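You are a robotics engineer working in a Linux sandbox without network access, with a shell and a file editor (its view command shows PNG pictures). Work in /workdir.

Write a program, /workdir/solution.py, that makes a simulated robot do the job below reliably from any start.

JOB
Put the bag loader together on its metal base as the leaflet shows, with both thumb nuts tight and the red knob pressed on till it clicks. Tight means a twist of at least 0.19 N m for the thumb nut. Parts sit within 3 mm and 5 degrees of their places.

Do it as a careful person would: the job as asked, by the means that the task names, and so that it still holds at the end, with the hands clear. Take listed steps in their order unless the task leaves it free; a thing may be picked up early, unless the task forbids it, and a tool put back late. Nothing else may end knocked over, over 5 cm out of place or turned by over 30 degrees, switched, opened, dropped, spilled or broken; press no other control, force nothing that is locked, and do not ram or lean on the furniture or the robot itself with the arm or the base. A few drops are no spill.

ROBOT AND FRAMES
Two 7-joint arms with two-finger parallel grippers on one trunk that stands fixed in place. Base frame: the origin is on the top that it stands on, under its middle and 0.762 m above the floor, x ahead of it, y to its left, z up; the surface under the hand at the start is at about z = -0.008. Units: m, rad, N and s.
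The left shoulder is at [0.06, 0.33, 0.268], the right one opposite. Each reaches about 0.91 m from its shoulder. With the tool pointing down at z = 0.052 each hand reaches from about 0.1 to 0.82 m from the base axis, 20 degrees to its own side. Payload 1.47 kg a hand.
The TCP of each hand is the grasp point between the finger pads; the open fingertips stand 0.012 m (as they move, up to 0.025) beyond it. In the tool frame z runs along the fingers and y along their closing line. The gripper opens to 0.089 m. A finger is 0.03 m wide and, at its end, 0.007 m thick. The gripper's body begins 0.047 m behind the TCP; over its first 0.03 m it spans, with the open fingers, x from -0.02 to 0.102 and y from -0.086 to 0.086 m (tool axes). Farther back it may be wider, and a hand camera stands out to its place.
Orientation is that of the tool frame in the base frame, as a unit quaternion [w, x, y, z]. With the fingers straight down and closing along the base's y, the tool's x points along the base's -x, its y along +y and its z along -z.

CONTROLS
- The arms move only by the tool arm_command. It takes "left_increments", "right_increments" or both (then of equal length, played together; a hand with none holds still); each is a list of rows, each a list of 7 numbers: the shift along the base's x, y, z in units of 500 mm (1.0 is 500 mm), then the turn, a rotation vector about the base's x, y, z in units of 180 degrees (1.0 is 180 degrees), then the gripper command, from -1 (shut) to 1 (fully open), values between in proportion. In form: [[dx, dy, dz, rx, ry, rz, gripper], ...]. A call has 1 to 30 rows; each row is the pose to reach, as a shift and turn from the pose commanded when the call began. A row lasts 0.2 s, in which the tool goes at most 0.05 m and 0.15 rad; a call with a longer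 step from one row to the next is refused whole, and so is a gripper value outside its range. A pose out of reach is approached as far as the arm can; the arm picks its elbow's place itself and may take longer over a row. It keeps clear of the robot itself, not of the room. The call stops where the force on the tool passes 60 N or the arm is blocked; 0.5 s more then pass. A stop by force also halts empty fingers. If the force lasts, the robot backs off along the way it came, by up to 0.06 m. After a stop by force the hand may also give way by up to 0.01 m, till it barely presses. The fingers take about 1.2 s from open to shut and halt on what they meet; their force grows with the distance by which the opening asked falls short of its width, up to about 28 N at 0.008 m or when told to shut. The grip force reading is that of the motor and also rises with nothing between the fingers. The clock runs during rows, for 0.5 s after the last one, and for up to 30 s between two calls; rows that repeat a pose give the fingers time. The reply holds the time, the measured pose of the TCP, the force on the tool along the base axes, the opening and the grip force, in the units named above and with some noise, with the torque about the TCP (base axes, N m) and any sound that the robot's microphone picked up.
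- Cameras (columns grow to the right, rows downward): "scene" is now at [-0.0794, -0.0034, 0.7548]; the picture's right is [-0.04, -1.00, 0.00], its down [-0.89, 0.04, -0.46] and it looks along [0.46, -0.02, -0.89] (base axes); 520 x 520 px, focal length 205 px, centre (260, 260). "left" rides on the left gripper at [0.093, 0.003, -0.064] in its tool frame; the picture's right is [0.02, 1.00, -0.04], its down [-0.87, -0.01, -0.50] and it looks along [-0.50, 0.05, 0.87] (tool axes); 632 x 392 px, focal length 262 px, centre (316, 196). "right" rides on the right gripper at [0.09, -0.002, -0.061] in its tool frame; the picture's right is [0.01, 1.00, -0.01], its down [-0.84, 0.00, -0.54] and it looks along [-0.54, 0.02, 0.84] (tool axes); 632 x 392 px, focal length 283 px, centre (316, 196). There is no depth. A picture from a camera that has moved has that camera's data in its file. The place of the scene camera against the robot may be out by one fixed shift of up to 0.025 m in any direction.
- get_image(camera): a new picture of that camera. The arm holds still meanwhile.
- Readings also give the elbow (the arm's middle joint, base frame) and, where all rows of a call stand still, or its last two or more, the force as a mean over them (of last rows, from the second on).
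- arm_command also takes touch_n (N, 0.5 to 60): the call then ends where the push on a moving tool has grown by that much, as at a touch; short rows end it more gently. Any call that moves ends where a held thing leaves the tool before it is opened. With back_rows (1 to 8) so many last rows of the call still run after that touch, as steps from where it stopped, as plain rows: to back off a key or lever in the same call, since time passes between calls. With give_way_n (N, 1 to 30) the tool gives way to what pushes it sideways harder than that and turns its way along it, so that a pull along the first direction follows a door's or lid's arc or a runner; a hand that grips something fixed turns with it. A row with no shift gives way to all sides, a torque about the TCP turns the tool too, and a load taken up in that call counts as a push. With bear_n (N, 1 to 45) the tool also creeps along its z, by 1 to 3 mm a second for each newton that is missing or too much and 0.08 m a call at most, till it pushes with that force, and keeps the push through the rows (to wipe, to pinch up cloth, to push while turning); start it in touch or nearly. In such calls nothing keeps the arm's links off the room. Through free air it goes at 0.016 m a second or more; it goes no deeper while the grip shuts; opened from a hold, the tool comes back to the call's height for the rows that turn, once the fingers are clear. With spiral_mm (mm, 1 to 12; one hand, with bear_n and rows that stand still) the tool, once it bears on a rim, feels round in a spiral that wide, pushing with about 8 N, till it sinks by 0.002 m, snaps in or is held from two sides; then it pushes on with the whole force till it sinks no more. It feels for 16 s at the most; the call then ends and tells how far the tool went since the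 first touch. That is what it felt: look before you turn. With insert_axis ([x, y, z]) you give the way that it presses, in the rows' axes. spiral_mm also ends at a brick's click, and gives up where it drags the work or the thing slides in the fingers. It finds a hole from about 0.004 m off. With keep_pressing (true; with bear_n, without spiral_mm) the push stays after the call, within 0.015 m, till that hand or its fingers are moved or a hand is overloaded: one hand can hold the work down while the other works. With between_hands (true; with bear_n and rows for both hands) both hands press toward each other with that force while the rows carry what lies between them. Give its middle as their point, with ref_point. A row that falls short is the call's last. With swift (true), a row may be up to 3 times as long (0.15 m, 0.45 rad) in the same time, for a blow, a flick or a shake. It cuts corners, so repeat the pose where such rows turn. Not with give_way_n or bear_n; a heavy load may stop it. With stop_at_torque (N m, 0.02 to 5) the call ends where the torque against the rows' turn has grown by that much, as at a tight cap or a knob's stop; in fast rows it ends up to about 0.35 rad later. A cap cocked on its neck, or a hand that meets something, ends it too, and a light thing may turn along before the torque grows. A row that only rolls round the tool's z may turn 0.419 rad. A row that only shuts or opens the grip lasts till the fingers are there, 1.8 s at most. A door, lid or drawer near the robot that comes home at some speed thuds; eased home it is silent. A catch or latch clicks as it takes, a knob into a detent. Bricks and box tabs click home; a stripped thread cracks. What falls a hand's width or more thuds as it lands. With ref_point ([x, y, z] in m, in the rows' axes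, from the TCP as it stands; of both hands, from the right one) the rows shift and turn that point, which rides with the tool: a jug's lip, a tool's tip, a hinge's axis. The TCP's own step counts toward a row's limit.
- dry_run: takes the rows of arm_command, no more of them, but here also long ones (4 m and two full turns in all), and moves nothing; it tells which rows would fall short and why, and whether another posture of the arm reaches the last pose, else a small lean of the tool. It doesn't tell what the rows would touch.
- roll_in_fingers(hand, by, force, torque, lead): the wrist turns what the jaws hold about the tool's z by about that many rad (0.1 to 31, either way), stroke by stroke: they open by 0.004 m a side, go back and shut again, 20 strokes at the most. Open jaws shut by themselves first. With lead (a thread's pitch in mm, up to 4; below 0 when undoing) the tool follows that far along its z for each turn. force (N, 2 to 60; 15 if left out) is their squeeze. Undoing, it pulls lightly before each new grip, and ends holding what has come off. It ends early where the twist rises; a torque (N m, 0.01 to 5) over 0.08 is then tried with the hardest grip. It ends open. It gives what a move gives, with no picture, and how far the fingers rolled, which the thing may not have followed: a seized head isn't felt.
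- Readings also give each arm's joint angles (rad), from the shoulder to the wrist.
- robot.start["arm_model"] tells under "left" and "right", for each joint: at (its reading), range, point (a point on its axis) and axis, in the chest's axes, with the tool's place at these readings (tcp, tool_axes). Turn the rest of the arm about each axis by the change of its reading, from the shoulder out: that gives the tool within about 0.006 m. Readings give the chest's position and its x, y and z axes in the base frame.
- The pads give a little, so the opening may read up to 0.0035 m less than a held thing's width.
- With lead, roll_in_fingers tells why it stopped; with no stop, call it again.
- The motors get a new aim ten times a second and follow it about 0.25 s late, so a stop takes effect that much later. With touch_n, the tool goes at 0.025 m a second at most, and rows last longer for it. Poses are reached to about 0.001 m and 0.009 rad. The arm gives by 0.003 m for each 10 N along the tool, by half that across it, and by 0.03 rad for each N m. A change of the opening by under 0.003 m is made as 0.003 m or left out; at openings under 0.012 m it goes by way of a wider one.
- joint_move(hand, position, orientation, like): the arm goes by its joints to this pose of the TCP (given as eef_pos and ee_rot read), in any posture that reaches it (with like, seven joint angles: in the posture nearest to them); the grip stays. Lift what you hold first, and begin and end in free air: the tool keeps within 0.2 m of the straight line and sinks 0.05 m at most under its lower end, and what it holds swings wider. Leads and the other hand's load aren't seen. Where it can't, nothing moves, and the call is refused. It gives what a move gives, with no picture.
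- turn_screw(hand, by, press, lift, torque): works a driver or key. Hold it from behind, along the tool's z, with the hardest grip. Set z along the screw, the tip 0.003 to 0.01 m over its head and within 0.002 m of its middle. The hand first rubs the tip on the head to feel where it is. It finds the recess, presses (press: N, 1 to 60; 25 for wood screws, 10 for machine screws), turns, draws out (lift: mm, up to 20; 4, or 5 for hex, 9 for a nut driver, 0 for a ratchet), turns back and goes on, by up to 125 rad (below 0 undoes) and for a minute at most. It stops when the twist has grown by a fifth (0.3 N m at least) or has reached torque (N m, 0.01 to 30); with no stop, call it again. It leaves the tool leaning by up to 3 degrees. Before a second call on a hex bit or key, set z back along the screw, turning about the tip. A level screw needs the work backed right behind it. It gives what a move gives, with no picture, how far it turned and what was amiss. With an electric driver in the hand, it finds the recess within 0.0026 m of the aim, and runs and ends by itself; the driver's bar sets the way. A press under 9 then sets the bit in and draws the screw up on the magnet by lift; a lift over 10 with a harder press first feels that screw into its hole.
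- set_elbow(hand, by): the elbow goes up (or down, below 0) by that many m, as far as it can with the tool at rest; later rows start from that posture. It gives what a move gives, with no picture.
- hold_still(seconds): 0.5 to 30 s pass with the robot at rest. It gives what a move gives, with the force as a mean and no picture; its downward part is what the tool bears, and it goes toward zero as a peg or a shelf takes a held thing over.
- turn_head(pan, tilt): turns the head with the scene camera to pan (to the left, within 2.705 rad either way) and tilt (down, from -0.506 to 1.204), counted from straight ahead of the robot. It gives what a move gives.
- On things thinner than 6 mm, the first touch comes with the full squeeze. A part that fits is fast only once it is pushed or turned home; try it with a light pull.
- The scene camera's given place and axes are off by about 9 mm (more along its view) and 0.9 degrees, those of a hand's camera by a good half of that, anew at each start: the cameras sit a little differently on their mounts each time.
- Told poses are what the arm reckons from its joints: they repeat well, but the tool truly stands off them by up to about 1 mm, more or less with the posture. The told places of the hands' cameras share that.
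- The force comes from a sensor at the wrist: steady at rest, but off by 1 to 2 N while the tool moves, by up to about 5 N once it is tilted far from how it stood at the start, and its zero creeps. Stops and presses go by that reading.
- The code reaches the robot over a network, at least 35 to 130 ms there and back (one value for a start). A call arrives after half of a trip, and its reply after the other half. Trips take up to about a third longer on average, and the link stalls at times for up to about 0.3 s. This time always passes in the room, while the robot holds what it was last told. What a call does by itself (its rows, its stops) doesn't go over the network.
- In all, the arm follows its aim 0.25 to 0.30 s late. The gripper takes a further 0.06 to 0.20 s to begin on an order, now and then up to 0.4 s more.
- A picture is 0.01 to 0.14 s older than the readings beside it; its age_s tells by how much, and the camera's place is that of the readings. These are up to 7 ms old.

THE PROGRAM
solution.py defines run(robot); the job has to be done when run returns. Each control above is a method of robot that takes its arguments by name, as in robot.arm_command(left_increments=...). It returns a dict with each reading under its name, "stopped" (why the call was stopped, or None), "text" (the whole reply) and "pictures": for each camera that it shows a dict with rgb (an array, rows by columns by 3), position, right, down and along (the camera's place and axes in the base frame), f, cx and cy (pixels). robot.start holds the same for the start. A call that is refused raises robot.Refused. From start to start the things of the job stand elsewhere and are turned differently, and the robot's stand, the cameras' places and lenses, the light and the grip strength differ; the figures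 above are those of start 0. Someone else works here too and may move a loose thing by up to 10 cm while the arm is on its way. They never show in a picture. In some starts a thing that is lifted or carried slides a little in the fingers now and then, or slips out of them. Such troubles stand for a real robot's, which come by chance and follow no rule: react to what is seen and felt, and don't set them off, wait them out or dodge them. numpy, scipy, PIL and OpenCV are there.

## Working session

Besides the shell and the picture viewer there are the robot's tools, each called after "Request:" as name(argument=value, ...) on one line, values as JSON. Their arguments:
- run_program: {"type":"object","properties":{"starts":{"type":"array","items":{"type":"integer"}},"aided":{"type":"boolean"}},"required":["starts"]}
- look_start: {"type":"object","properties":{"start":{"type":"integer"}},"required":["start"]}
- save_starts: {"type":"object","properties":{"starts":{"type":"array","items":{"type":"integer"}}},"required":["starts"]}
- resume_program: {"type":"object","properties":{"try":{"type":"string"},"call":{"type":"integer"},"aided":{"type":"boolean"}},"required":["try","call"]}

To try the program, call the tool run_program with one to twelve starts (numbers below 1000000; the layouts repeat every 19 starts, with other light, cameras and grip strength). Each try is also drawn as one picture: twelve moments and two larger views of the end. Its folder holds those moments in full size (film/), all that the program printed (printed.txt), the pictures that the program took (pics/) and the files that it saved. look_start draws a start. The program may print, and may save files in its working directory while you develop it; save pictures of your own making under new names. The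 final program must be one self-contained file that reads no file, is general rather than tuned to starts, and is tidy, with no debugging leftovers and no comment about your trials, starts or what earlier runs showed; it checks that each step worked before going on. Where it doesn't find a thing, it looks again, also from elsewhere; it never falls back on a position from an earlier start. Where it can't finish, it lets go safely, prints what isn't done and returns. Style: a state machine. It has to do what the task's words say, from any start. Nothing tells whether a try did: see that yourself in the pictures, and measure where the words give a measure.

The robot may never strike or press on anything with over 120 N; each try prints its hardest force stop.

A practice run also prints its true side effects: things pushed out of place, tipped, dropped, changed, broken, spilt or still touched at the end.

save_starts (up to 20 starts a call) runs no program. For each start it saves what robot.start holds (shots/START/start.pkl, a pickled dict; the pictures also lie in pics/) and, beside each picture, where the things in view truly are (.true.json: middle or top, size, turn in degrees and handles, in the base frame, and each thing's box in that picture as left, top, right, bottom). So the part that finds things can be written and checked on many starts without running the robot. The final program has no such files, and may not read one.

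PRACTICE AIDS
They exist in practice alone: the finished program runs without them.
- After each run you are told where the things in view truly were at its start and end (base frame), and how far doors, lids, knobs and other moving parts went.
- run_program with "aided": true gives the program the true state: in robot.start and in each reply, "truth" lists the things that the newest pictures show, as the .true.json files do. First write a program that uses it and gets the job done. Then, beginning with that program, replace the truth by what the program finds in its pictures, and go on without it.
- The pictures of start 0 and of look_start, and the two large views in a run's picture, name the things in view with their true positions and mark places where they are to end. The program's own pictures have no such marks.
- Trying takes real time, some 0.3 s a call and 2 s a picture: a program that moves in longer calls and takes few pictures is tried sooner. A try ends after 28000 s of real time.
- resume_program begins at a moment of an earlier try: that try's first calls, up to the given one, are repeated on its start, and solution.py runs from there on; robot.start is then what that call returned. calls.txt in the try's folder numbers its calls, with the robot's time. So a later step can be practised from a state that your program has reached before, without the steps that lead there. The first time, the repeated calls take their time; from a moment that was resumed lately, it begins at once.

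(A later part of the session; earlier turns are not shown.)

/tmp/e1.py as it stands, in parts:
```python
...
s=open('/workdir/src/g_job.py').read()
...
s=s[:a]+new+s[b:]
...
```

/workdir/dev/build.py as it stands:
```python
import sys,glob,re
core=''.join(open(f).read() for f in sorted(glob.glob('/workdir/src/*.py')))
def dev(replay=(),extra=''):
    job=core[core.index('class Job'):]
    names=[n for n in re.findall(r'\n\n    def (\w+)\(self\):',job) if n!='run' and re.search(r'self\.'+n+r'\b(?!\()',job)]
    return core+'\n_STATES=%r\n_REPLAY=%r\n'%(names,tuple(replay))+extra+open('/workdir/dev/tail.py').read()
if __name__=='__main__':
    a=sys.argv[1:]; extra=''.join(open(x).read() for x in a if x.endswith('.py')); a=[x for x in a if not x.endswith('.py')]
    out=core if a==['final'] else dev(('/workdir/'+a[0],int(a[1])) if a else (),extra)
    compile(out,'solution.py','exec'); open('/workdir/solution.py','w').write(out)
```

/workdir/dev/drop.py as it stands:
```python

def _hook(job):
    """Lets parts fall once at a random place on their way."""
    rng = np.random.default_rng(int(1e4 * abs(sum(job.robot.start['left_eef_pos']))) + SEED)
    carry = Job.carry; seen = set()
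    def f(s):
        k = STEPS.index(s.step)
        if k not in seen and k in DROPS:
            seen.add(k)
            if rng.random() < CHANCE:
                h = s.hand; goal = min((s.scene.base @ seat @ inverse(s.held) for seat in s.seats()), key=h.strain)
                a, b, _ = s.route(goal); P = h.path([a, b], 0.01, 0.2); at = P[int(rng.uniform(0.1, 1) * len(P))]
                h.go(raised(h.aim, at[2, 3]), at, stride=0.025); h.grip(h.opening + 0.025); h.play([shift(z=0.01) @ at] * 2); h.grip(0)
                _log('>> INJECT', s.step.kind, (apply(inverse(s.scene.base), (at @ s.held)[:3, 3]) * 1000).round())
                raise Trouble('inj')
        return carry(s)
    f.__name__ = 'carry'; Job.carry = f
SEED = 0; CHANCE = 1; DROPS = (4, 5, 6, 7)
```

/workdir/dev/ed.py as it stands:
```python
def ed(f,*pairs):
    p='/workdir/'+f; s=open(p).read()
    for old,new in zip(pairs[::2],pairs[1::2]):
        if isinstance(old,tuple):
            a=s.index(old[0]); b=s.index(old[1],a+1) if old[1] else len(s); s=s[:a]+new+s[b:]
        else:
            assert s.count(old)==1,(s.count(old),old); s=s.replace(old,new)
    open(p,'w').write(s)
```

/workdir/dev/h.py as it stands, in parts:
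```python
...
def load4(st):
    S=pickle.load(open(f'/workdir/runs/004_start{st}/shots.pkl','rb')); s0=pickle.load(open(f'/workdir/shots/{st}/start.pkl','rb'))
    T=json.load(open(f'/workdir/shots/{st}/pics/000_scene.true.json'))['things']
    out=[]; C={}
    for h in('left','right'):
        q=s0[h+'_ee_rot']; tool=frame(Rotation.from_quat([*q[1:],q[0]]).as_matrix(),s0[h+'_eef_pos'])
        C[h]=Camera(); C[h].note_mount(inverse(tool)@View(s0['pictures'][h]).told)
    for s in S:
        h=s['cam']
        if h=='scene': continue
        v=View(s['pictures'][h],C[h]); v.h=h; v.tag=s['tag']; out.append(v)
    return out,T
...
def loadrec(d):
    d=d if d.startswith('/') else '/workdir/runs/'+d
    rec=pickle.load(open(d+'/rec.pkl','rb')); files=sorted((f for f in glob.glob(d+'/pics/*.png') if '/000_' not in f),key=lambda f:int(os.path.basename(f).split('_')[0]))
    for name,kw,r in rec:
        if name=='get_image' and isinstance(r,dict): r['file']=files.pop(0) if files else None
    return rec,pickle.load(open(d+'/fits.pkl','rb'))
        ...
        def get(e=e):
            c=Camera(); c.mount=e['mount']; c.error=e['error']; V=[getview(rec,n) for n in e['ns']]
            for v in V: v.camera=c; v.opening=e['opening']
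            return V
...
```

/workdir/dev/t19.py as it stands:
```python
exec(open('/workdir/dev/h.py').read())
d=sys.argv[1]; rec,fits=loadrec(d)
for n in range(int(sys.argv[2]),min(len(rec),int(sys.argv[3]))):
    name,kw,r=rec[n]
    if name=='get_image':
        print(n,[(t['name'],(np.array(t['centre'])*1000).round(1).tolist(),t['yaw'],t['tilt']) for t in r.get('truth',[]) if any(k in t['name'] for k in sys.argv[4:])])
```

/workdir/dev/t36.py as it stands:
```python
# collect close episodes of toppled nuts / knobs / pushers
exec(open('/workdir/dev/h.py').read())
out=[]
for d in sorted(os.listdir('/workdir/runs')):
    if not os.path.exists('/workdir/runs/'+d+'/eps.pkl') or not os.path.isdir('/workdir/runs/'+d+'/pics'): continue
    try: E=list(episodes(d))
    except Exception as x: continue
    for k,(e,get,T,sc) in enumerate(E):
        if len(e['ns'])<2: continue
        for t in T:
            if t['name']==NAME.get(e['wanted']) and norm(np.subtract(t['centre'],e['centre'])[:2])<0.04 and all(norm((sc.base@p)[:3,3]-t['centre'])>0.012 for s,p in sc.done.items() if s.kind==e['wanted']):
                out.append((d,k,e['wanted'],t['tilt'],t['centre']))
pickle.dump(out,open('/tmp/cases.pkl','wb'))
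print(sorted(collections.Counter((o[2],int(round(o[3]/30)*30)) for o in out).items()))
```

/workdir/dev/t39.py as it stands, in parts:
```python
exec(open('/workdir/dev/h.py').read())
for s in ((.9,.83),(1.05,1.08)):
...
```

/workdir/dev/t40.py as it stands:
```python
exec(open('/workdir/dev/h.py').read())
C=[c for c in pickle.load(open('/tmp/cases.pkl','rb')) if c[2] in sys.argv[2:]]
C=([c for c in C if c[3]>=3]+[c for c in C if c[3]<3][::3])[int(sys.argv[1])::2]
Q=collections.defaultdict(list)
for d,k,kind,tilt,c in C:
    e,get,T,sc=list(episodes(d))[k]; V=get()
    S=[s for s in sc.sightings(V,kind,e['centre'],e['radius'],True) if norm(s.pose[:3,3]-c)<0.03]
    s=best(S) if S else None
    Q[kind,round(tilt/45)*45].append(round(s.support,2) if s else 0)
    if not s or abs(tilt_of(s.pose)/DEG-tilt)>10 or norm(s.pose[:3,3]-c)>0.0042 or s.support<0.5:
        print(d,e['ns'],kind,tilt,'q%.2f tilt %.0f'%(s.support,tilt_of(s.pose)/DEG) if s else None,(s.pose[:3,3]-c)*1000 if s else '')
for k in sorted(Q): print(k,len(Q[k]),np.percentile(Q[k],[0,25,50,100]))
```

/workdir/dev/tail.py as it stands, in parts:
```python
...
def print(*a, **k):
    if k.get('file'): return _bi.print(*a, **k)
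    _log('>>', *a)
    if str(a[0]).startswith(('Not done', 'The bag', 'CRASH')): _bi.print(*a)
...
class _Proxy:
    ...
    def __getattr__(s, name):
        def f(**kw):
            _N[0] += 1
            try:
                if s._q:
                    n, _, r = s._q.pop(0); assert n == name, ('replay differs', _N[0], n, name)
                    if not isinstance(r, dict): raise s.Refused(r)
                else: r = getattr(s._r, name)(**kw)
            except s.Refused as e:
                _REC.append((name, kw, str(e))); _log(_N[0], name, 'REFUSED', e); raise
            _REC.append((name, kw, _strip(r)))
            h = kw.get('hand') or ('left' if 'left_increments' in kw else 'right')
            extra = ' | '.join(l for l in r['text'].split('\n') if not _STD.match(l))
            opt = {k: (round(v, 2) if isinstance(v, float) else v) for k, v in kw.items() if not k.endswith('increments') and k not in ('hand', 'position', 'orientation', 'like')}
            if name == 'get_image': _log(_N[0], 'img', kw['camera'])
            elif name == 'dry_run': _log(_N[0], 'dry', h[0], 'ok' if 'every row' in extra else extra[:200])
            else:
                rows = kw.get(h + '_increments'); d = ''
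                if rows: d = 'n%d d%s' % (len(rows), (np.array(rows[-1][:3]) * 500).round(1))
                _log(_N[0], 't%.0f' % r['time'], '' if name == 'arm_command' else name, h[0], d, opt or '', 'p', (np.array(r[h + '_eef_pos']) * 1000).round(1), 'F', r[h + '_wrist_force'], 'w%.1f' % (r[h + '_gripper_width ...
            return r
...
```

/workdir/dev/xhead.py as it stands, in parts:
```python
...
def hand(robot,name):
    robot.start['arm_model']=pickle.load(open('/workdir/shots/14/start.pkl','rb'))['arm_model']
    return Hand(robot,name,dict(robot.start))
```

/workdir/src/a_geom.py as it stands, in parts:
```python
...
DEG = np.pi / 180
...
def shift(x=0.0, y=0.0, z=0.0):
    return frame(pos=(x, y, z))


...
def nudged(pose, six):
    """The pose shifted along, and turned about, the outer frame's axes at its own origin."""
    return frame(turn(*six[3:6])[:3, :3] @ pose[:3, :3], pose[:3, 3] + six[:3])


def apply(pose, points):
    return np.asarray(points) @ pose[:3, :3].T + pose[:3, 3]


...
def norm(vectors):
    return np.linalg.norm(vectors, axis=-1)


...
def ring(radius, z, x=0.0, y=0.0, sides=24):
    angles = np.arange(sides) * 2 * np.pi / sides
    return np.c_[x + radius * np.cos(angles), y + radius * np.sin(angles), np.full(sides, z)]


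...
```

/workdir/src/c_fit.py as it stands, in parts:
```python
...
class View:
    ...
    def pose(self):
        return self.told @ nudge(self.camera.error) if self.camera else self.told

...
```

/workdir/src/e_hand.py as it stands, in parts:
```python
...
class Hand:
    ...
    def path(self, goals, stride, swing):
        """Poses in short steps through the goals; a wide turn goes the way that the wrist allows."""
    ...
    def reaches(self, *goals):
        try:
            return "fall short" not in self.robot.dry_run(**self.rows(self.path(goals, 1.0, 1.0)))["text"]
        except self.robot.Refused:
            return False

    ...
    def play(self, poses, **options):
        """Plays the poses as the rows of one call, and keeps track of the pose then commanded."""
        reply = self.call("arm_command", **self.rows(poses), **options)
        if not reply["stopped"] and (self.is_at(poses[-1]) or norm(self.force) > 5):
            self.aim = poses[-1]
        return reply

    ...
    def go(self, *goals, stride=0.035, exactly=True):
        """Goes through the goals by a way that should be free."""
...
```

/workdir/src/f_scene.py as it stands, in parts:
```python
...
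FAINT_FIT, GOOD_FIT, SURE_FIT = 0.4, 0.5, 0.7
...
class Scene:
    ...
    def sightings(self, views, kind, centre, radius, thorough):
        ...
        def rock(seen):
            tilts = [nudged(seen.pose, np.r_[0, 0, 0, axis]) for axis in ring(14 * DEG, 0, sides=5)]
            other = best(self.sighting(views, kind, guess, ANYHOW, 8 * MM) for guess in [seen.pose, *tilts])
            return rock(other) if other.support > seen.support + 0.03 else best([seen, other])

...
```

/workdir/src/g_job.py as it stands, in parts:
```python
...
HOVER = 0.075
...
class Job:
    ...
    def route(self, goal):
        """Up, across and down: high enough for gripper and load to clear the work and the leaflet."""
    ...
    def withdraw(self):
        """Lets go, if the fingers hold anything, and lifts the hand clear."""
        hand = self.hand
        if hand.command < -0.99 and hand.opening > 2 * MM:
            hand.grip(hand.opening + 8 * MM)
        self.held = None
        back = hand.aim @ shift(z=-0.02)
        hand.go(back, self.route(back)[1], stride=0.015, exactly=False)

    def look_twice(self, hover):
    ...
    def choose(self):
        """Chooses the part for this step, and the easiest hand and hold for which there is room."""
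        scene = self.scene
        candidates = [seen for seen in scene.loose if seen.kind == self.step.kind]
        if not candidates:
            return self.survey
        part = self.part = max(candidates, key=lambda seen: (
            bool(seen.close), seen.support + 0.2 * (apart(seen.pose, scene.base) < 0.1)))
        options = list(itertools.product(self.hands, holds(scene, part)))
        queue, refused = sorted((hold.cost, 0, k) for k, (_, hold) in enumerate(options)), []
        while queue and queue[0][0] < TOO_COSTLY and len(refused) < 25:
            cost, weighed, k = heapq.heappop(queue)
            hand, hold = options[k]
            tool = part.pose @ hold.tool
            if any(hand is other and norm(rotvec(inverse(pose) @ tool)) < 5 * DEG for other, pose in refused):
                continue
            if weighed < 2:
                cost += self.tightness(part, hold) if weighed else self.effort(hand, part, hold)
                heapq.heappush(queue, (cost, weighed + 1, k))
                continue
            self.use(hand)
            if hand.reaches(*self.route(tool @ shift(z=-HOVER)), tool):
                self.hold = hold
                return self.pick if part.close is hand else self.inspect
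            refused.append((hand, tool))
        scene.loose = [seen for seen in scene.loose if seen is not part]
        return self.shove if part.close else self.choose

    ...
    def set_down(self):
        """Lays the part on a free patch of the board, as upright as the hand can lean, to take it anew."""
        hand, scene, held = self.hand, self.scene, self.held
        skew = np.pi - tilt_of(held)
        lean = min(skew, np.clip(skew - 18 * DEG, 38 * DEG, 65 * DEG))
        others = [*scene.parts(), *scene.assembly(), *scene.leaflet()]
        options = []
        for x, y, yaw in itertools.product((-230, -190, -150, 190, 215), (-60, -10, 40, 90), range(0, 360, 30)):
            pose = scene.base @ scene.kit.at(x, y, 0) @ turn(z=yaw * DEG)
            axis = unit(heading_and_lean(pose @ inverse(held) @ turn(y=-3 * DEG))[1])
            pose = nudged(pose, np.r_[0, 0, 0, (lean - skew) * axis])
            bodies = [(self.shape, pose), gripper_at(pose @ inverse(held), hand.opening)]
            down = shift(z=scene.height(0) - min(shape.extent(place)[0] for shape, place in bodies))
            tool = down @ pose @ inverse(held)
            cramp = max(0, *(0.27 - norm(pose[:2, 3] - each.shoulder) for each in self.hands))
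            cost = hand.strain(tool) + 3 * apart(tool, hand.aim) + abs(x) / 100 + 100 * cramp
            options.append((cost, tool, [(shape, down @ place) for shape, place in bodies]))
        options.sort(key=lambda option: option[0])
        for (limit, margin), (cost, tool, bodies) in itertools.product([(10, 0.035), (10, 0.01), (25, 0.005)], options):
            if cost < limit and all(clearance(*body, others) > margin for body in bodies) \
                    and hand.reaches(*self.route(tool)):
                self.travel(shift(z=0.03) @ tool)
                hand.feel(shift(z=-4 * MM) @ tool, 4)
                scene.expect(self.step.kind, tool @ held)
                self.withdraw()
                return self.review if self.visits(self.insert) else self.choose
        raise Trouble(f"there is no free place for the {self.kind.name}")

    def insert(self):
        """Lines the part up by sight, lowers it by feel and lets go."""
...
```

Request:
run_program(starts=[51,52,54,55], aided=true)

```text
start 51: the program ran to its end; ended at 1462 s after 776 calls; force stops 0; side effects: none; picture: runs/032_start51/film.png
truly, at the start (base frame, m): nose plate middle [0.368, -0.014, 0.011], turned 88.0 degrees; guide rail middle [0.338, 0.215, 0.007], turned 175.0 degrees; guide rail middle [0.217, 0.149, 0.007], turned 69.0 degrees; bridge bar middle [0.195, -0.106, 0.009], turned -133.0 degrees; pusher block middle [0.352, -0.132, 0.013], turned -68.0 degrees; thumb nut middle [0.33, -0.247, 0.006], turned -64.0 degrees; thumb nut middle [0.252, 0.106, 0.006], turned -144.0 degrees; pusher knob middle [0.259, -0.153, 0.01], turned 99.0 degrees; bag loader leaflet middle [0.504, -0.104, 0.098], turned -103.0 degrees; bag loader kitting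 board middle [0.27, 0.006, 0.001], turned -102.0 degrees; loader base middle [0.24, -0.006, 0.028], turned -102.0 degrees
truly, at the end (base frame, m): nose plate middle [0.245, 0.016, 0.026], turned -102.0 degrees; guide rail middle [0.205, 0.002, 0.032], turned 78.0 degrees; guide rail middle [0.275, -0.014, 0.032], turned 78.0 degrees; bridge bar middle [0.246, 0.026, 0.042], turned -103.0 degrees; pusher block middle [0.234, -0.031, 0.041], turned 78.0 degrees; thumb nut middle [0.212, 0.033, 0.052], turned -32.0 degrees; thumb nut middle [0.281, 0.018, 0.052], turned 16.0 degrees; pusher knob middle [0.234, -0.031, 0.057], turned 100.0 degrees; bag loader leaflet middle [0.504, -0.104, 0.098], turned -103.0 degrees
The bag loader is put together.

start 52: the program ran to its end; ended at 844 s after 531 calls; force stops 0; side effects: none; picture: runs/032_start52/film.png
truly, at the start (base frame, m): nose plate middle [0.409, -0.066, 0.013], turned -104.0 degrees; guide rail middle [0.189, 0.034, 0.009], turned -99.0 degrees; guide rail middle [0.356, 0.152, 0.009], turned -9.0 degrees; bridge bar middle [0.267, -0.193, 0.011], turned 96.0 degrees; pusher block middle [0.317, 0.057, 0.015], turned 92.0 degrees; thumb nut middle [0.268, -0.344, 0.0], turned -118.0 degrees; thumb nut middle [0.38, -0.2, 0.008], turned -136.0 degrees; pusher knob middle [0.26, -0.236, 0.012], turned -178.0 degrees; bag loader leaflet middle [0.574, -0.057, 0.104], turned -91.0 degrees; loader base middle [0.284, -0.083, 0.031], turned -91.0 degrees; bag loader kitting board middle [0.312, -0.065, 0.002], turned -91.0 degrees
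truly, at the end (base frame, m): nose plate middle [0.284, -0.059, 0.029], turned -91.0 degrees; guide rail middle [0.32, -0.084, 0.035], turned -91.0 degrees; guide rail middle [0.247, -0.083, 0.035], turned -90.0 degrees; bridge bar middle [0.284, -0.051, 0.046], turned 90.0 degrees; pusher block middle [0.317, 0.057, 0.015], turned 92.0 degrees; thumb nut middle [0.229, 0.096, 0.014], turned 90.0 degrees; thumb nut middle [0.321, -0.051, 0.057], turned 39.0 degrees; pusher knob middle [0.26, -0.236, 0.012], turned -178.0 degrees; loader base middle [0.284, -0.083, 0.031], turned -91.0 degrees; bag loader kitting board middle [0.312, -0.065, 0.002], turned -91.0 degrees; bag loader leaflet middle [0.574, -0.057, 0.104], turned -91.0 degrees
Not done: thumb nut, pusher block, red knob

start 54: the program ran to its end; ended at 1074 s after 691 calls; force stops 0; side effects: loader nut1 on the floor; picture: runs/032_start54/film.png
truly, at the start (base frame, m): nose plate middle [0.423, -0.049, 0.013], turned 96.0 degrees; guide rail middle [0.251, 0.18, 0.008], turned 114.0 degrees; guide rail middle [0.182, 0.076, 0.006], turned -45.0 degrees; bridge bar middle [0.238, -0.169, 0.011], turned 107.0 degrees; pusher block middle [0.406, 0.119, 0.015], turned -16.0 degrees; thumb nut middle [0.336, -0.196, 0.007], turned 40.0 degrees; thumb nut middle [0.166, -0.105, 0.007], turned -106.0 degrees; pusher knob middle [0.16, -0.162, 0.012], turned -160.0 degrees; bag loader leaflet middle [0.573, -0.087, 0.109], turned -101.0 degrees; loader base middle [0.291, -0.051, 0.031], turned -101.0 degrees; bag loader kitting board middle [0.323, -0.037, 0.001], turned -101.0 degrees
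truly, at the end (base frame, m): nose plate middle [0.296, -0.027, 0.029], turned -102.0 degrees; guide rail middle [0.327, -0.058, 0.036], turned 78.0 degrees; guide rail middle [0.255, -0.043, 0.036], turned -102.0 degrees; bridge bar middle [0.298, -0.017, 0.048], turned 78.0 degrees; pusher block middle [0.406, 0.119, 0.015], turned -16.0 degrees; thumb nut middle [0.334, -0.025, 0.059], turned 59.0 degrees; pusher knob middle [0.16, -0.162, 0.012], turned -160.0 degrees; loader base middle [0.291, -0.05, 0.031], turned -102.0 degrees
Not done: thumb nut, pusher block, red knob

start 55: the program ran to its end; ended at 1374 s after 746 calls; force stops 0; side effects: none; picture: runs/032_start55/film.png
truly, at the start (base frame, m): nose plate middle [0.371, -0.034, 0.022], turned 103.0 degrees; guide rail middle [0.133, 0.121, 0.017], turned -139.0 degrees; guide rail middle [0.227, 0.187, 0.017], turned -6.0 degrees; bridge bar middle [0.243, -0.191, 0.02], turned 67.0 degrees; pusher block middle [0.323, -0.168, 0.025], turned 45.0 degrees; thumb nut middle [0.171, -0.347, 0.007], turned 152.0 degrees; thumb nut middle [0.268, 0.034, 0.016], turned -138.0 degrees; pusher knob middle [0.362, -0.244, 0.021], turned -31.0 degrees; bag loader leaflet middle [0.52, -0.015, 0.137], turned -84.0 degrees; loader base middle [0.244, -0.072, 0.043], turned -83.0 degrees; bag loader kitting board middle [0.269, -0.05, 0.009], turned -83.0 degrees
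truly, at the end (base frame, m): nose plate middle [0.241, -0.048, 0.041], turned -83.0 degrees; guide rail middle [0.208, -0.076, 0.048], turned -83.0 degrees; guide rail middle [0.28, -0.068, 0.048], turned 97.0 degrees; bridge bar middle [0.239, -0.039, 0.062], turned 97.0 degrees; pusher block middle [0.323, -0.168, 0.025], turned 45.0 degrees; thumb nut middle [0.107, -0.396, 0.011], turned -160.0 degrees; thumb nut middle [0.276, -0.035, 0.074], turned 90.0 degrees; pusher knob middle [0.362, -0.244, 0.021], turned -31.0 degrees; loader base middle [0.244, -0.071, 0.043], turned -83.0 degrees
Not done: thumb nut, pusher block, red knob
```

```bash
cd /workdir && python3 dev/sum.py 032 | sed 's/0FCSCS.*3ipcnk//'; cat > dev/t41.py <<'EOF'
# t41.py run name: history of true poses of loose parts of a name, with set-downs and injections
exec(open('/workdir/dev/h.py').read())
rec,fits=loadrec(sys.argv[1]); seen=[]; n0=int(sys.argv[3]) if len(sys.argv)>3 else 0
for n,(name,kw,r) in enumerate(rec):
    if not isinstance(r,dict): continue
    if name=='arm_command' and kw.get('touch_n')==4 and n>=n0:
        h='left' if 'left_increments' in kw else 'right'; q=r[h+'_ee_rot']; R=Rotation.from_quat([*q[1:],q[0]]).as_matrix()
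        print(n,'  set',h[0],(np.array(r[h+'_eef_pos'])*1000).round(),'z-row',R[2].round(2),'dir',R[:2,2].round(1),bool(r['stopped']))
    if name=='get_image':
        for t in r.get('truth',[]):
            if sys.argv[2] in t['name'] and not any(norm(np.subtract(t['centre'],s['centre']))<.004 and abs(t['tilt']-s['tilt'])<10 for s in seen):
                seen.append(t)
                if n>=n0 and t['centre'][2]<.05: print(n,(np.array(t['centre'])*1000).round(),t['tilt'])
EOF
for s in 51 52 54 55; do echo -- $s; grep INJECT runs/032_start$s/log.txt | head -2 | tr '\n' ' '; echo; python3 dev/t41.py 032_start$s nut 250; done; grep -E "see nut" runs/032_start52/log.txt | tail -5 | cut -c1-130;  grep -E "see nut" runs/032_start55/log.txt | tail -5 | cut -c1-130
```

```text
032_start51 n775 cpu193   4ipRV 0iGVik 4ipcHDiipcDipcnkWk 5SSipRVikWk 6ipRVipcnk 7ipRVipcnkPk 8END | 296:inj; 532:inj; 627:inj; 700:inj; JUDGE 1 1 1 1 1 1 1 1
032_start52 n530 cpu102   4ipRVikWk 5ipRVipcHDRRRRRRRRRRRRRRRRRRREND | 283:inj; 366:inj; 410:right hand did not get through; 530:The hand could not be parked: right hand did; JUDGE 1 1 1 1 179![-145.  -95.  -43.]!a90 153![-145.  -21.  -43.]!a90 172![-167.   31.  -30.]!a3 138![127. -21. -50.]
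032_start54 n690 cpu252   4ipRViipcnkWk 5SSipRViSSiiiSipRViSiSSiSSSSSSiSSEND | 268:DROP; 394:thumb nut has moved; 500:inj; JUDGE 1 0 1 1 0 74![-0. 74. -0.] 231![-216.   77.  -31.]!a4 161![ 110. -105.  -52.]
032_start55 n745 cpu419   4ipRVipcnkWk 5ipRiiSipRiSSiSiiSipRipRSSSSiSSSipRSSiSipRSEND | 275:inj; 385:inj; 433:thumb nut is stuck; 533:thumb nut has moved; JUDGE 0 2 1 1 1 73![ 1. 73. -1.] 110![ 80.  67. -35.]!a38 196![160.  96. -59.]
-- 51
>> INJECT nut [-108.   -1.   52.] >> INJECT nut [-32. -36.  54.] 
303 [275. 132.   6.] 180
369   set r [244. 159.  24.] z-row [ 0.91 -0.   -0.42] dir [0.9 0.3] True
378 [272. 158.  12.] 90
412   set l [353. 125.  28.] z-row [ 0.67 -0.   -0.74] dir [-0.1 -0.7] True
422 [349. 113.   6.] 0
-- 52
>> INJECT nut [-33.  37.  54.] >> INJECT nut [ 94. -26.  57.] 
374 [ 276. -154.    8.] 180
405   set r [210.  96.  30.] z-row [ 0.91  0.   -0.42] dir [ 0.9 -0. ] True
-- 54
>> INJECT nut [-25. -43.  68.] 
276 [ 158. -102.    3.] 46
507 [ 459. -786. -707.] 0
-- 55
>> INJECT nut [-101.   36.   42.] >> INJECT nut [ 265. -105.   36.] 
395 [ 115. -393.   12.] 90
447 [ 107. -396.   11.] 90
   see nut q0.73 [ 380.5 -200.2    7.5] yaw -1.9 tilt 0.0
   see nut q0.71 [ 265.4 -345.6   -1. ] yaw -0.6 tilt 0.0; q0.70 [ 379.6 -199.5    9. ] yaw -3.6 tilt 3.2
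   see nut q0.58 [320.9 -50.8  63.2] yaw -1.1 tilt 0.2
   see nut q0.75 [ 267.5 -344.1   -0.7] yaw -7.9 tilt 0.0
   see nut q0.66 [ 276.2 -154.1    8.6] yaw 15.2 tilt 178.1
   see nut q0.54 [ 103.8 -396.4    9.6] yaw 26.8 tilt 90.0
   see nut q0.52 [ 106.5 -394.2    7.7] yaw 8.6 tilt 40.9
   see nut q0.40 [434.9 -18.   67.8] yaw -149.1 tilt 109.4
   see nut q0.50 [ 104.2 -398.     9.6] yaw 20.4 tilt 90.0
   see nut q0.41 [ 106.9 -397.3   13.7] yaw 7.6 tilt 170.0
```

```bash
cd /workdir && grep -E "^(40[0-9]|41[0-6]) " runs/032_start52/log.txt | cut -c1-260; python3 - <<'EOF'
exec(open('/workdir/dev/h.py').read())
rec,fits=loadrec('032_start52')
for n in (403,405,407,408,410,413,416): print(n,rec[n][2].get('right_joint angles'))
print(np.array(rec[0][2]['arm_model']['right']['range']).T)
EOF
sed -n '/^394 /,/^500 /p' runs/032_start54/log.txt | grep -E "see nut|== (insp|surv)" | cut -c1-110 | sed 's/ cpu.*//' | tr '\n' ' '; python3 dev/t19.py 032_start54 380 470 "thumb nut" | cut -c1-200 | sed 's/thumb nut//g' | awk 'NR==1||NR==4||NR==12'
```

```text
400 t726  r n4 d[ 0.   0.  62.1]  p [ 273.6 -171.1  107.9] F [0.5, -0.3, -0.6] w25.2 g28 q7 1.4 
401 t728 joint_move r   p [252.6 -82.4 108.1] F [0.8, -0.3, -0.3] w25.2 g28 q7 1.6 
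402 t730 joint_move r   p [231.1   7.5 107.9] F [0.5, 0.1, -0.1] w25.2 g28 q7 2.8 
403 t732 joint_move r   p [209.6  96.7 107.6] F [0.8, 0.4, -0.4] w25.2 g27 q7 2.6 
404 t733  r n3 d[  0.   -0.  -48.1]  p [209.9  96.6  59.8] F [1.0, 0.3, 0.0] w25.2 g28 q7 2.7 
405 t736  r n13 d[  0.   0. -34.] {'touch_n': 4} p [209.6  96.1  30.4] F [0.5, -0.2, 1.3] w25.2 g28 q7 2.7 stopped in row 13 (right hand): the force on the tool changed by as much as was asked; the commanded pose now lies on the row's line, as far along as the
406 t738  r n2 d[0. 0. 0.]  p [209.6  96.1  30.3] F [1.3, 0.1, 0.3] w33.5 g0 q7 2.7 
407 t740  r n3 d[-18.1   0.2   8.5]  p [191.4  96.1  39. ] F [1.3, 0.2, -0.1] w33.5 g0 q7 2.8 
408 t740  r n7 d[ 0.   0.  83.6]  p [191.8  96.2  47.4] F [1.0, 0.0, 0.2] w33.5 g0 q7 2.8 right hand out of reach, approached as far as the arm can: row 1 (row 1: the arm would meet the robot's body; short by 0.005 m and 0.0 rad)
409 t741  r n7 d[-0.7  0.7 75. ]  p [191.8  96.1  47.6] F [0.8, 0.2, 0.2] w33.5 g0 q7 2.8 right hand out of reach, approached as far as the arm can: row 1 (row 1: the arm would meet the robot's body; short by 0.013 m and 0.0 rad)
410 t742  r n6 d[-0.7  0.8 74.8]  p [191.8  96.1  47.6] F [0.8, 0.3, 0.3] w33.5 g0 q7 2.8 right hand out of reach, approached as far as the arm can: row 1 (row 1: the arm would meet the robot's body; short by 0.015 m and 0.0 rad)
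411 t743  r n3 d[-18.1   0.3   8.5]  p [191.8  96.1  47.6] F [0.8, 0.3, 0.4] w33.5 g0 q7 2.8 right hand out of reach, approached as far as the arm can: row 1 (row 1: the arm would meet the robot's body; short by 0.01 m and 0.0 rad)
412 t744  r n3 d[-18.1   0.3   8.5]  p [191.8  96.1  47.6] F [0.8, 0.4, 0.2] w33.5 g0 q7 2.8 right hand out of reach, approached as far as the arm can: row 1 (row 1: the arm would meet the robot's body; short by 0.01 m and 0.0 rad)
413 t745  r n3 d[-18.1   0.3   8.5]  p [191.8  96.1  47.6] F [0.8, 0.5, 0.2] w33.5 g0 q7 2.8 right hand out of reach, approached as far as the arm can: row 1 (row 1: the arm would meet the robot's body; short by 0.01 m and 0.0 rad)
414 t746  r n7 d[-18.1   0.3  75. ]  p [191.8  96.1  47.6] F [0.9, 0.3, 0.3] w33.5 g0 q7 2.8 right hand out of reach, approached as far as the arm can: row 1 (row 1: the arm would meet the robot's body; short by 0.013 m and 0.0 rad)
415 t746  r n7 d[-18.1   0.3  75. ]  p [191.8  96.1  47.6] F [0.7, 0.4, 0.0] w33.5 g0 q7 2.8 right hand out of reach, approached as far as the arm can: row 1 (row 1: the arm would meet the robot's body; short by 0.013 m and 0.0 rad)
416 t747  r n7 d[-18.1   0.3  75. ]  p [191.8  96.1  47.6] F [0.8, 0.5, 0.1] w33.5 g0 q7 2.8 right hand out of reach, approached as far as the arm can: row 1 (row 1: the arm would meet the robot's body; short by 0.013 m and 0.0 rad)
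403 [1.658, 0.349, 0.037, 2.257, -1.237, 1.272, 2.592]
405 [1.651, 0.567, 0.033, 2.192, -1.297, 1.227, 2.737]
407 [1.049, 0.71, 0.737, 2.175, -1.496, 1.618, 2.784]
408 [1.018, 0.698, 0.773, 2.183, -1.496, 1.632, 2.77]
410 [1.019, 0.698, 0.773, 2.183, -1.496, 1.634, 2.77]
413 [1.019, 0.698, 0.773, 2.183, -1.496, 1.634, 2.77]
416 [1.019, 0.698, 0.773, 2.183, -1.496, 1.634, 2.77]
[[-3.05 -2.02 -3.05 -0.05 -3.05 -1.66 -3.05]
 [ 3.05  2.06  3.05  3.16  3.05  3.11  3.05]]
== inspect 5    see nut q0.44 [ 159.3 -102.     7.6] yaw -106.7 tilt 93.1 == survey 5 == survey 5    see nut q0.43 [500.6 -70.6  43.9] yaw -147.6 tilt 106.4; q0.42 [ 446.3 -176.5   59.4] yaw 166.2 tilt 89.8;  == inspect 5    see nut q0.41 [516.1 -52.5  54.3] yaw -35.1 tilt 46.3 == inspect 5 == inspect 5 == survey 5    see nut q0.42 [ 152.1 -102.6   -1.8] yaw -1.7 tilt 0.0; q0.42 [169.3 -86.2  12. ] yaw 62.1 tilt 90.0 == inspect 5    see nut q0.53 [156.2 -99.8   1.2] yaw 2.4 tilt 17.4 384 [('', [334.0, -25.0, 59.0], 59.0, 0), ('', [157.0, -101.0, 3.0], -108.0, 45)]
402 [('', [334.0, -25.0, 59.0], 59.0, 0), ('', [157.0, -101.0, 3.0], -108.0, 45)]
448 [('', [334.0, -25.0, 59.0], 59.0, 0), ('', [157.0, -101.0, 3.0], -108.0, 45)]
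```

```bash
cd /workdir && grep -E "^(429|43[0-3]) " runs/032_start55/log.txt | cut -c1-250; cat > /tmp/e9.py <<'EOF'
import sys; sys.path.insert(0,'/workdir/dev')
from ed import ed
ed('src/g_job.py','''        hand.go(back, self.route(back)[1], stride=0.015, exactly=False)
''','''        ways = [[back, self.route(back)[1]], *([shift(x=x) @ self.route(hand.aim)[1]] for x in (0, 0.04, 0.1))]
        hand.go(*next((way for way in ways if hand.reaches(*way)), ways[0]), stride=0.015, exactly=False)
''','''            cramp = max(0, *(0.27 - norm(pose[:2, 3] - each.shoulder) for each in self.hands))
''','''            cramp = max(0, 0.08 - apply(tool, (0, 0, -0.25))[0],
                        *(0.27 - norm(pose[:2, 3] - each.shoulder) for each in self.hands))
''')
ed('src/f_scene.py','''            tilts = [nudged(seen.pose, np.r_[0, 0, 0, axis]) for axis in ring(14 * DEG, 0, sides=5)]
''','''            angles = [14] if seen.support > SURE_FIT else [14, -38]
            tilts = [nudged(seen.pose, np.r_[0, 0, 0, axis]) for by in angles for axis in ring(by * DEG, 0, sides=5)]
''')
EOF
python3 /tmp/e9.py; python3 dev/lint.py; python3 dev/t36.py; sed -i 's/^C=(\[c for c in C if c\[3\]>=3\]+.*/C=[c for c in C if c[3]>=3 and c[0]>"0305" or 20<c[3]<80][int(sys.argv[1])::2]/' dev/t40.py; export OMP_NUM_THREADS=1 OPENBLAS_NUM_THREADS=1; (python3 dev/t40.py 0 nut knob pusher > /tmp/o0 & python3 dev/t40.py 1 nut knob pusher > /tmp/o1; wait); cat /tmp/o0 /tmp/o1 | sort
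```

```text
429 img right
430 t821  r n11 d[ -5.3  13.8 -25.5] {'touch_n': 8} p [ 120.9 -408.5   29.9] F [0.5, -0.5, -1.0] w38.4 g0 q7 0.1 
431 t823  r n2 d[0. 0. 0.]  p [ 120.9 -408.6   29.9] F [0.5, -0.7, -1.2] w26.0 g28 q7 0.1 
432 t825  r n7 d[ 0.   0.  16.8] {'touch_n': 6} p [ 120.1 -408.8   41.9] F [0.6, -0.1, -1.8] w26.0 g28 q7 0.1 right hand out of reach, approached as far as the arm can: row 6 (row 6: the arm would meet the robot's body; short by 0.005 m and 0.0 rad)
433 t826  r n3 d[0.1 0.  5.3] {'touch_n': 7} p [ 120.1 -408.8   41.8] F [0.5, -0.2, -1.8] w26.0 g28 q7 0.1 right hand out of reach, approached as far as the arm can: row 2 (row 2: the arm would meet the robot's body; short by 0.005 m and 0.0 rad)
[(('bar', 0), 69), (('bar', 150), 2), (('bar', 180), 10), (('knob', 0), 61), (('knob', 30), 2), (('knob', 60), 6), (('knob', 90), 1), (('knob', 180), 2), (('nut', 0), 165), (('nut', 30), 10), (('nut', 60), 4), (('nut', 90), 43), (('nut', 180), 35), (('plate', 0), 94), (('plate', 30), 2), (('pusher', 0), 81), (('pusher', 90), 3), (('pusher', 120), 3), (('rail', 0), 177), (('rail', 90), 21), (('rail', 180), 12)]
('knob', 0) 1 [0.68 0.68 0.68 0.68]
('knob', 180) 1 [0.72 0.72 0.72 0.72]
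('knob', 45) 2 [0.53 0.56 0.59 0.66]
('knob', 45) 2 [0.64 0.65 0.66 0.67]
('knob', 90) 1 [0.66 0.66 0.66 0.66]
('knob', 90) 4 [0.57 0.58 0.6  0.7 ]
('nut', 0) 4 [0.63 0.72 0.75 0.76]
('nut', 180) 14 [0.59 0.64 0.69 0.77]
('nut', 180) 17 [0.53 0.67 0.7  0.82]
('nut', 45) 5 [0.71 0.74 0.75 0.8 ]
('nut', 45) 7 [0.68 0.7  0.71 0.78]
('nut', 90) 8 [0.44 0.5  0.61 0.77]
('nut', 90) 9 [0.5  0.58 0.62 0.73]
('pusher', 0) 1 [0.69 0.69 0.69 0.69]
('pusher', 135) 1 [0.44 0.44 0.44 0.44]
('pusher', 135) 2 [0.43 0.44 0.45 0.48]
('pusher', 90) 1 [0.66 0.66 0.66 0.66]
('pusher', 90) 2 [0.55 0.61 0.67 0.78]
031_start50 [512, 515] pusher 90 q0.78 tilt 90 [ 4.73  5.54 -0.83]
031_start50 [530, 533] pusher 90 q0.66 tilt 90 [ 5.35  6.93 -0.49]
031_start50 [564, 567] pusher 122 q0.43 tilt 156 [ 7.18  6.12 13.99]
031_start50 [592, 595] pusher 122 q0.44 tilt 90 [1.36 1.57 3.4 ]
031_start50 [629, 632] pusher 122 q0.48 tilt 60 [5.19 4.56 4.96]
031_start51 [476, 479] nut 90 q0.44 tilt 90 [ 0.13  0.54 -0.54]
031_start52 [500, 503] nut 90 q0.50 tilt 90 [-0.57 -0.09 -0.77]
031_start52 [670, 673] pusher 14 q0.69 tilt 14 [ 2.05  0.17 -6.83]
031_start55 [759, 762] pusher 90 q0.55 tilt 90 [-0.13  9.96 -1.08]
032_start55 [542, 545] nut 90 q0.47 tilt 23 [-1.38  0.09 -5.05]
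```

```bash
cd /workdir && cat > /tmp/e10.py <<'EOF'
import sys; sys.path.insert(0,'/workdir/dev')
from ed import ed
ed('src/g_job.py','shift(z=-HOVER)), tool):','shift(z=-HOVER)), tool, self.hover @ tool):')
EOF
python3 /tmp/e10.py; python3 dev/lint.py; sed -i 's/^SEED = 0; CHANCE = 1; DROPS = .*/SEED = 1; CHANCE = 0.6; DROPS = range(8)/' dev/drop.py; python3 dev/build.py dev/drop.py; cp -r src old/src_033
```

```text
(no output)
```

Request:
run_program(starts=[56,58,59,63,64,71], aided=true)

```text
start 56: the program ran to its end; ended at 2116 s after 1048 calls; force stops 0; side effects: none; picture: runs/033_start56/film.png
truly, at the start (base frame, m): nose plate middle [0.402, -0.022, 0.016], turned 103.0 degrees; guide rail middle [0.22, 0.075, 0.011], turned -143.0 degrees; guide rail middle [0.316, 0.191, 0.011], turned 47.0 degrees; bridge bar middle [0.284, -0.205, 0.014], turned 120.0 degrees; pusher block middle [0.433, -0.15, 0.018], turned 19.0 degrees; thumb nut middle [0.195, -0.217, 0.004], turned 158.0 degrees; thumb nut middle [0.403, -0.211, 0.01], turned -121.0 degrees; pusher knob middle [0.176, 0.005, 0.015], turned 22.0 degrees; bag loader leaflet middle [0.551, 0.028, 0.112], turned -77.0 degrees; loader base middle [0.287, -0.075, 0.034], turned -77.0 degrees; bag loader kitting board middle [0.31, -0.05, 0.005], turned -77.0 degrees
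truly, at the end (base frame, m): nose plate middle [0.281, -0.052, 0.032], turned -77.0 degrees; guide rail middle [0.322, -0.067, 0.038], turned -77.0 degrees; guide rail middle [0.251, -0.083, 0.038], turned -77.0 degrees; bridge bar middle [0.279, -0.042, 0.05], turned 103.0 degrees; pusher block middle [0.292, -0.1, 0.049], turned -76.0 degrees; thumb nut middle [0.243, -0.051, 0.061], turned -65.0 degrees; thumb nut middle [0.315, -0.034, 0.061], turned 78.0 degrees; pusher knob middle [0.292, -0.1, 0.066], turned 1.0 degrees; loader base middle [0.286, -0.075, 0.034], turned -77.0 degrees
The bag loader is put together.

start 58: the program ran to its end; ended at 1311 s after 678 calls; force stops 0; side effects: none; picture: runs/033_start58/film.png
truly, at the start (base frame, m): nose plate middle [0.479, 0.019, 0.017], turned 108.0 degrees; guide rail middle [0.285, 0.173, 0.012], turned -107.0 degrees; guide rail middle [0.223, 0.074, 0.012], turned -73.0 degrees; bridge bar middle [0.349, -0.167, 0.015], turned 91.0 degrees; pusher block middle [0.366, 0.126, 0.019], turned -176.0 degrees; thumb nut middle [0.253, -0.304, 0.003], turned -121.0 degrees; thumb nut middle [0.228, -0.117, 0.004], turned 155.0 degrees; pusher knob middle [0.427, -0.224, 0.016], turned 173.0 degrees; loader base middle [0.346, -0.034, 0.036], turned -79.0 degrees; bag loader kitting board middle [0.372, -0.009, 0.005], turned -79.0 degrees; bag loader leaflet middle [0.641, 0.042, 0.118], turned -81.0 degrees
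truly, at the end (base frame, m): nose plate middle [0.341, -0.009, 0.034], turned -78.0 degrees; guide rail middle [0.307, -0.041, 0.041], turned -79.0 degrees; guide rail middle [0.386, -0.026, 0.041], turned -79.0 degrees; bridge bar middle [0.339, 0.002, 0.053], turned 101.0 degrees; pusher block middle [0.352, -0.062, 0.052], turned 101.0 degrees; thumb nut middle [0.378, 0.009, 0.065], turned 137.0 degrees; thumb nut middle [0.3, -0.007, 0.065], turned -163.0 degrees; pusher knob middle [0.352, -0.062, 0.069], turned -149.0 degrees
The bag loader is put together.

start 59: the program ran to its end; ended at 1557 s after 855 calls; force stops 0; side effects: none; picture: runs/033_start59/film.png
truly, at the start (base frame, m): nose plate middle [0.461, 0.078, 0.023], turned -116.0 degrees; guide rail middle [0.554, 0.29, 0.018], turned 156.0 degrees; guide rail middle [0.263, 0.225, 0.018], turned -136.0 degrees; bridge bar middle [0.234, 0.031, 0.021], turned -106.0 degrees; pusher block middle [0.366, -0.075, 0.026], turned -35.0 degrees; thumb nut middle [0.092, -0.023, 0.017], turned -150.0 degrees; thumb nut middle [0.224, -0.053, 0.017], turned -133.0 degrees; pusher knob middle [0.281, -0.07, 0.022], turned 2.0 degrees; bag loader leaflet middle [0.597, -0.033, 0.141], turned -122.0 degrees; loader base middle [0.334, 0.129, 0.044], turned -123.0 degrees; bag loader kitting board middle [0.371, 0.129, 0.01], turned -123.0 degrees
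truly, at the end (base frame, m): nose plate middle [0.347, 0.151, 0.042], turned -123.0 degrees; guide rail middle [0.367, 0.106, 0.05], turned 57.0 degrees; guide rail middle [0.3, 0.151, 0.05], turned -123.0 degrees; bridge bar middle [0.353, 0.159, 0.064], turned -123.0 degrees; pusher block middle [0.317, 0.104, 0.062], turned 57.0 degrees; thumb nut middle [0.319, 0.181, 0.076], turned 25.0 degrees; thumb nut middle [0.386, 0.137, 0.076], turned 21.0 degrees; pusher knob middle [0.317, 0.104, 0.082], turned 20.0 degrees; loader base middle [0.333, 0.129, 0.044], turned -123.0 degrees; bag loader kitting board middle [0.371, 0.129, 0.01], turned -123.0 degrees
The bag loader is put together.

start 63: the program ran to its end; ended at 1685 s after 915 calls; force stops 0; side effects: none; picture: runs/033_start63/film.png
truly, at the start (base frame, m): nose plate middle [0.305, -0.008, 0.018], turned -110.0 degrees; guide rail middle [0.108, 0.087, 0.013], turned 93.0 degrees; guide rail middle [0.228, 0.172, 0.013], turned 154.0 degrees; bridge bar middle [0.138, -0.093, 0.016], turned -97.0 degrees; pusher block middle [0.288, -0.155, 0.02], turned -170.0 degrees; thumb nut middle [0.246, 0.115, 0.012], turned 49.0 degrees; thumb nut middle [0.213, -0.188, 0.012], turned 136.0 degrees; pusher knob middle [0.18, -0.22, 0.017], turned 165.0 degrees; bag loader leaflet middle [0.455, -0.033, 0.112], turned -103.0 degrees
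truly, at the end (base frame, m): nose plate middle [0.192, 0.025, 0.033], turned -103.0 degrees; guide rail middle [0.153, 0.011, 0.039], turned 77.0 degrees; guide rail middle [0.222, -0.005, 0.039], turned 77.0 degrees; bridge bar middle [0.194, 0.034, 0.05], turned -103.0 degrees; pusher block middle [0.183, -0.022, 0.049], turned -103.0 degrees; thumb nut middle [0.228, 0.026, 0.061], turned -120.0 degrees; thumb nut middle [0.161, 0.042, 0.061], turned 57.0 degrees; pusher knob middle [0.183, -0.022, 0.065], turned 47.0 degrees
The bag loader is put together.

start 64: the program ran to its end; ended at 1608 s after 850 calls; force stops 0; side effects: none; picture: runs/033_start64/film.png
truly, at the start (base frame, m): nose plate middle [0.368, 0.012, 0.021], turned 72.0 degrees; guide rail middle [0.128, -0.058, 0.015], turned -170.0 degrees; guide rail middle [0.181, 0.159, 0.016], turned 148.0 degrees; bridge bar middle [0.219, -0.119, 0.019], turned -63.0 degrees; pusher block middle [0.342, -0.175, 0.023], turned -152.0 degrees; thumb nut middle [0.402, -0.17, 0.015], turned -123.0 degrees; thumb nut middle [0.205, -0.265, 0.01], turned 12.0 degrees; pusher knob middle [0.277, -0.167, 0.02], turned -62.0 degrees; bag loader leaflet middle [0.526, -0.02, 0.124], turned -87.0 degrees; loader base middle [0.245, -0.014, 0.039], turned -87.0 degrees; bag loader kitting board middle [0.271, 0.006, 0.009], turned -87.0 degrees
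truly, at the end (base frame, m): nose plate middle [0.244, 0.009, 0.038], turned -87.0 degrees; guide rail middle [0.209, -0.016, 0.044], turned -87.0 degrees; guide rail middle [0.28, -0.012, 0.044], turned 93.0 degrees; bridge bar middle [0.242, 0.019, 0.056], turned -87.0 degrees; pusher block middle [0.245, -0.039, 0.055], turned 93.0 degrees; thumb nut middle [0.278, 0.02, 0.068], turned -106.0 degrees; thumb nut middle [0.207, 0.016, 0.068], turned -49.0 degrees; pusher knob middle [0.245, -0.039, 0.072], turned -24.0 degrees
The bag loader is put together.

start 71: the program ran to its end; ended at 685 s after 338 calls; force stops 0; side effects: none; picture: runs/033_start71/film.png
truly, at the start (base frame, m): nose plate middle [0.409, -0.066, 0.013], turned -104.0 degrees; guide rail middle [0.189, 0.034, 0.009], turned -99.0 degrees; guide rail middle [0.356, 0.152, 0.009], turned -9.0 degrees; bridge bar middle [0.267, -0.193, 0.011], turned 96.0 degrees; pusher block middle [0.317, 0.057, 0.015], turned 92.0 degrees; thumb nut middle [0.268, -0.344, 0.0], turned -118.0 degrees; thumb nut middle [0.38, -0.2, 0.008], turned -136.0 degrees; pusher knob middle [0.26, -0.236, 0.012], turned -178.0 degrees; bag loader leaflet middle [0.574, -0.057, 0.104], turned -91.0 degrees; loader base middle [0.284, -0.083, 0.031], turned -91.0 degrees; bag loader kitting board middle [0.312, -0.065, 0.002], turned -91.0 degrees
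truly, at the end (base frame, m): nose plate middle [0.338, -0.061, 0.024], turned -93.0 degrees; guide rail middle [0.189, 0.034, 0.009], turned -99.0 degrees; guide rail middle [0.356, 0.152, 0.009], turned -9.0 degrees; bridge bar middle [0.267, -0.193, 0.011], turned 96.0 degrees; pusher block middle [0.317, 0.057, 0.015], turned 92.0 degrees; thumb nut middle [0.268, -0.344, 0.0], turned -118.0 degrees; thumb nut middle [0.38, -0.2, 0.008], turned -136.0 degrees; pusher knob middle [0.26, -0.236, 0.012], turned -178.0 degrees; loader base middle [0.284, -0.083, 0.031], turned -91.0 degrees; bag loader kitting board middle [0.312, -0.065, 0.002], turned -91.0 degrees
Not done: nose plate, guide rail, guide rail, bridge bar, thumb nut, thumb nut, pusher block, red knob
```

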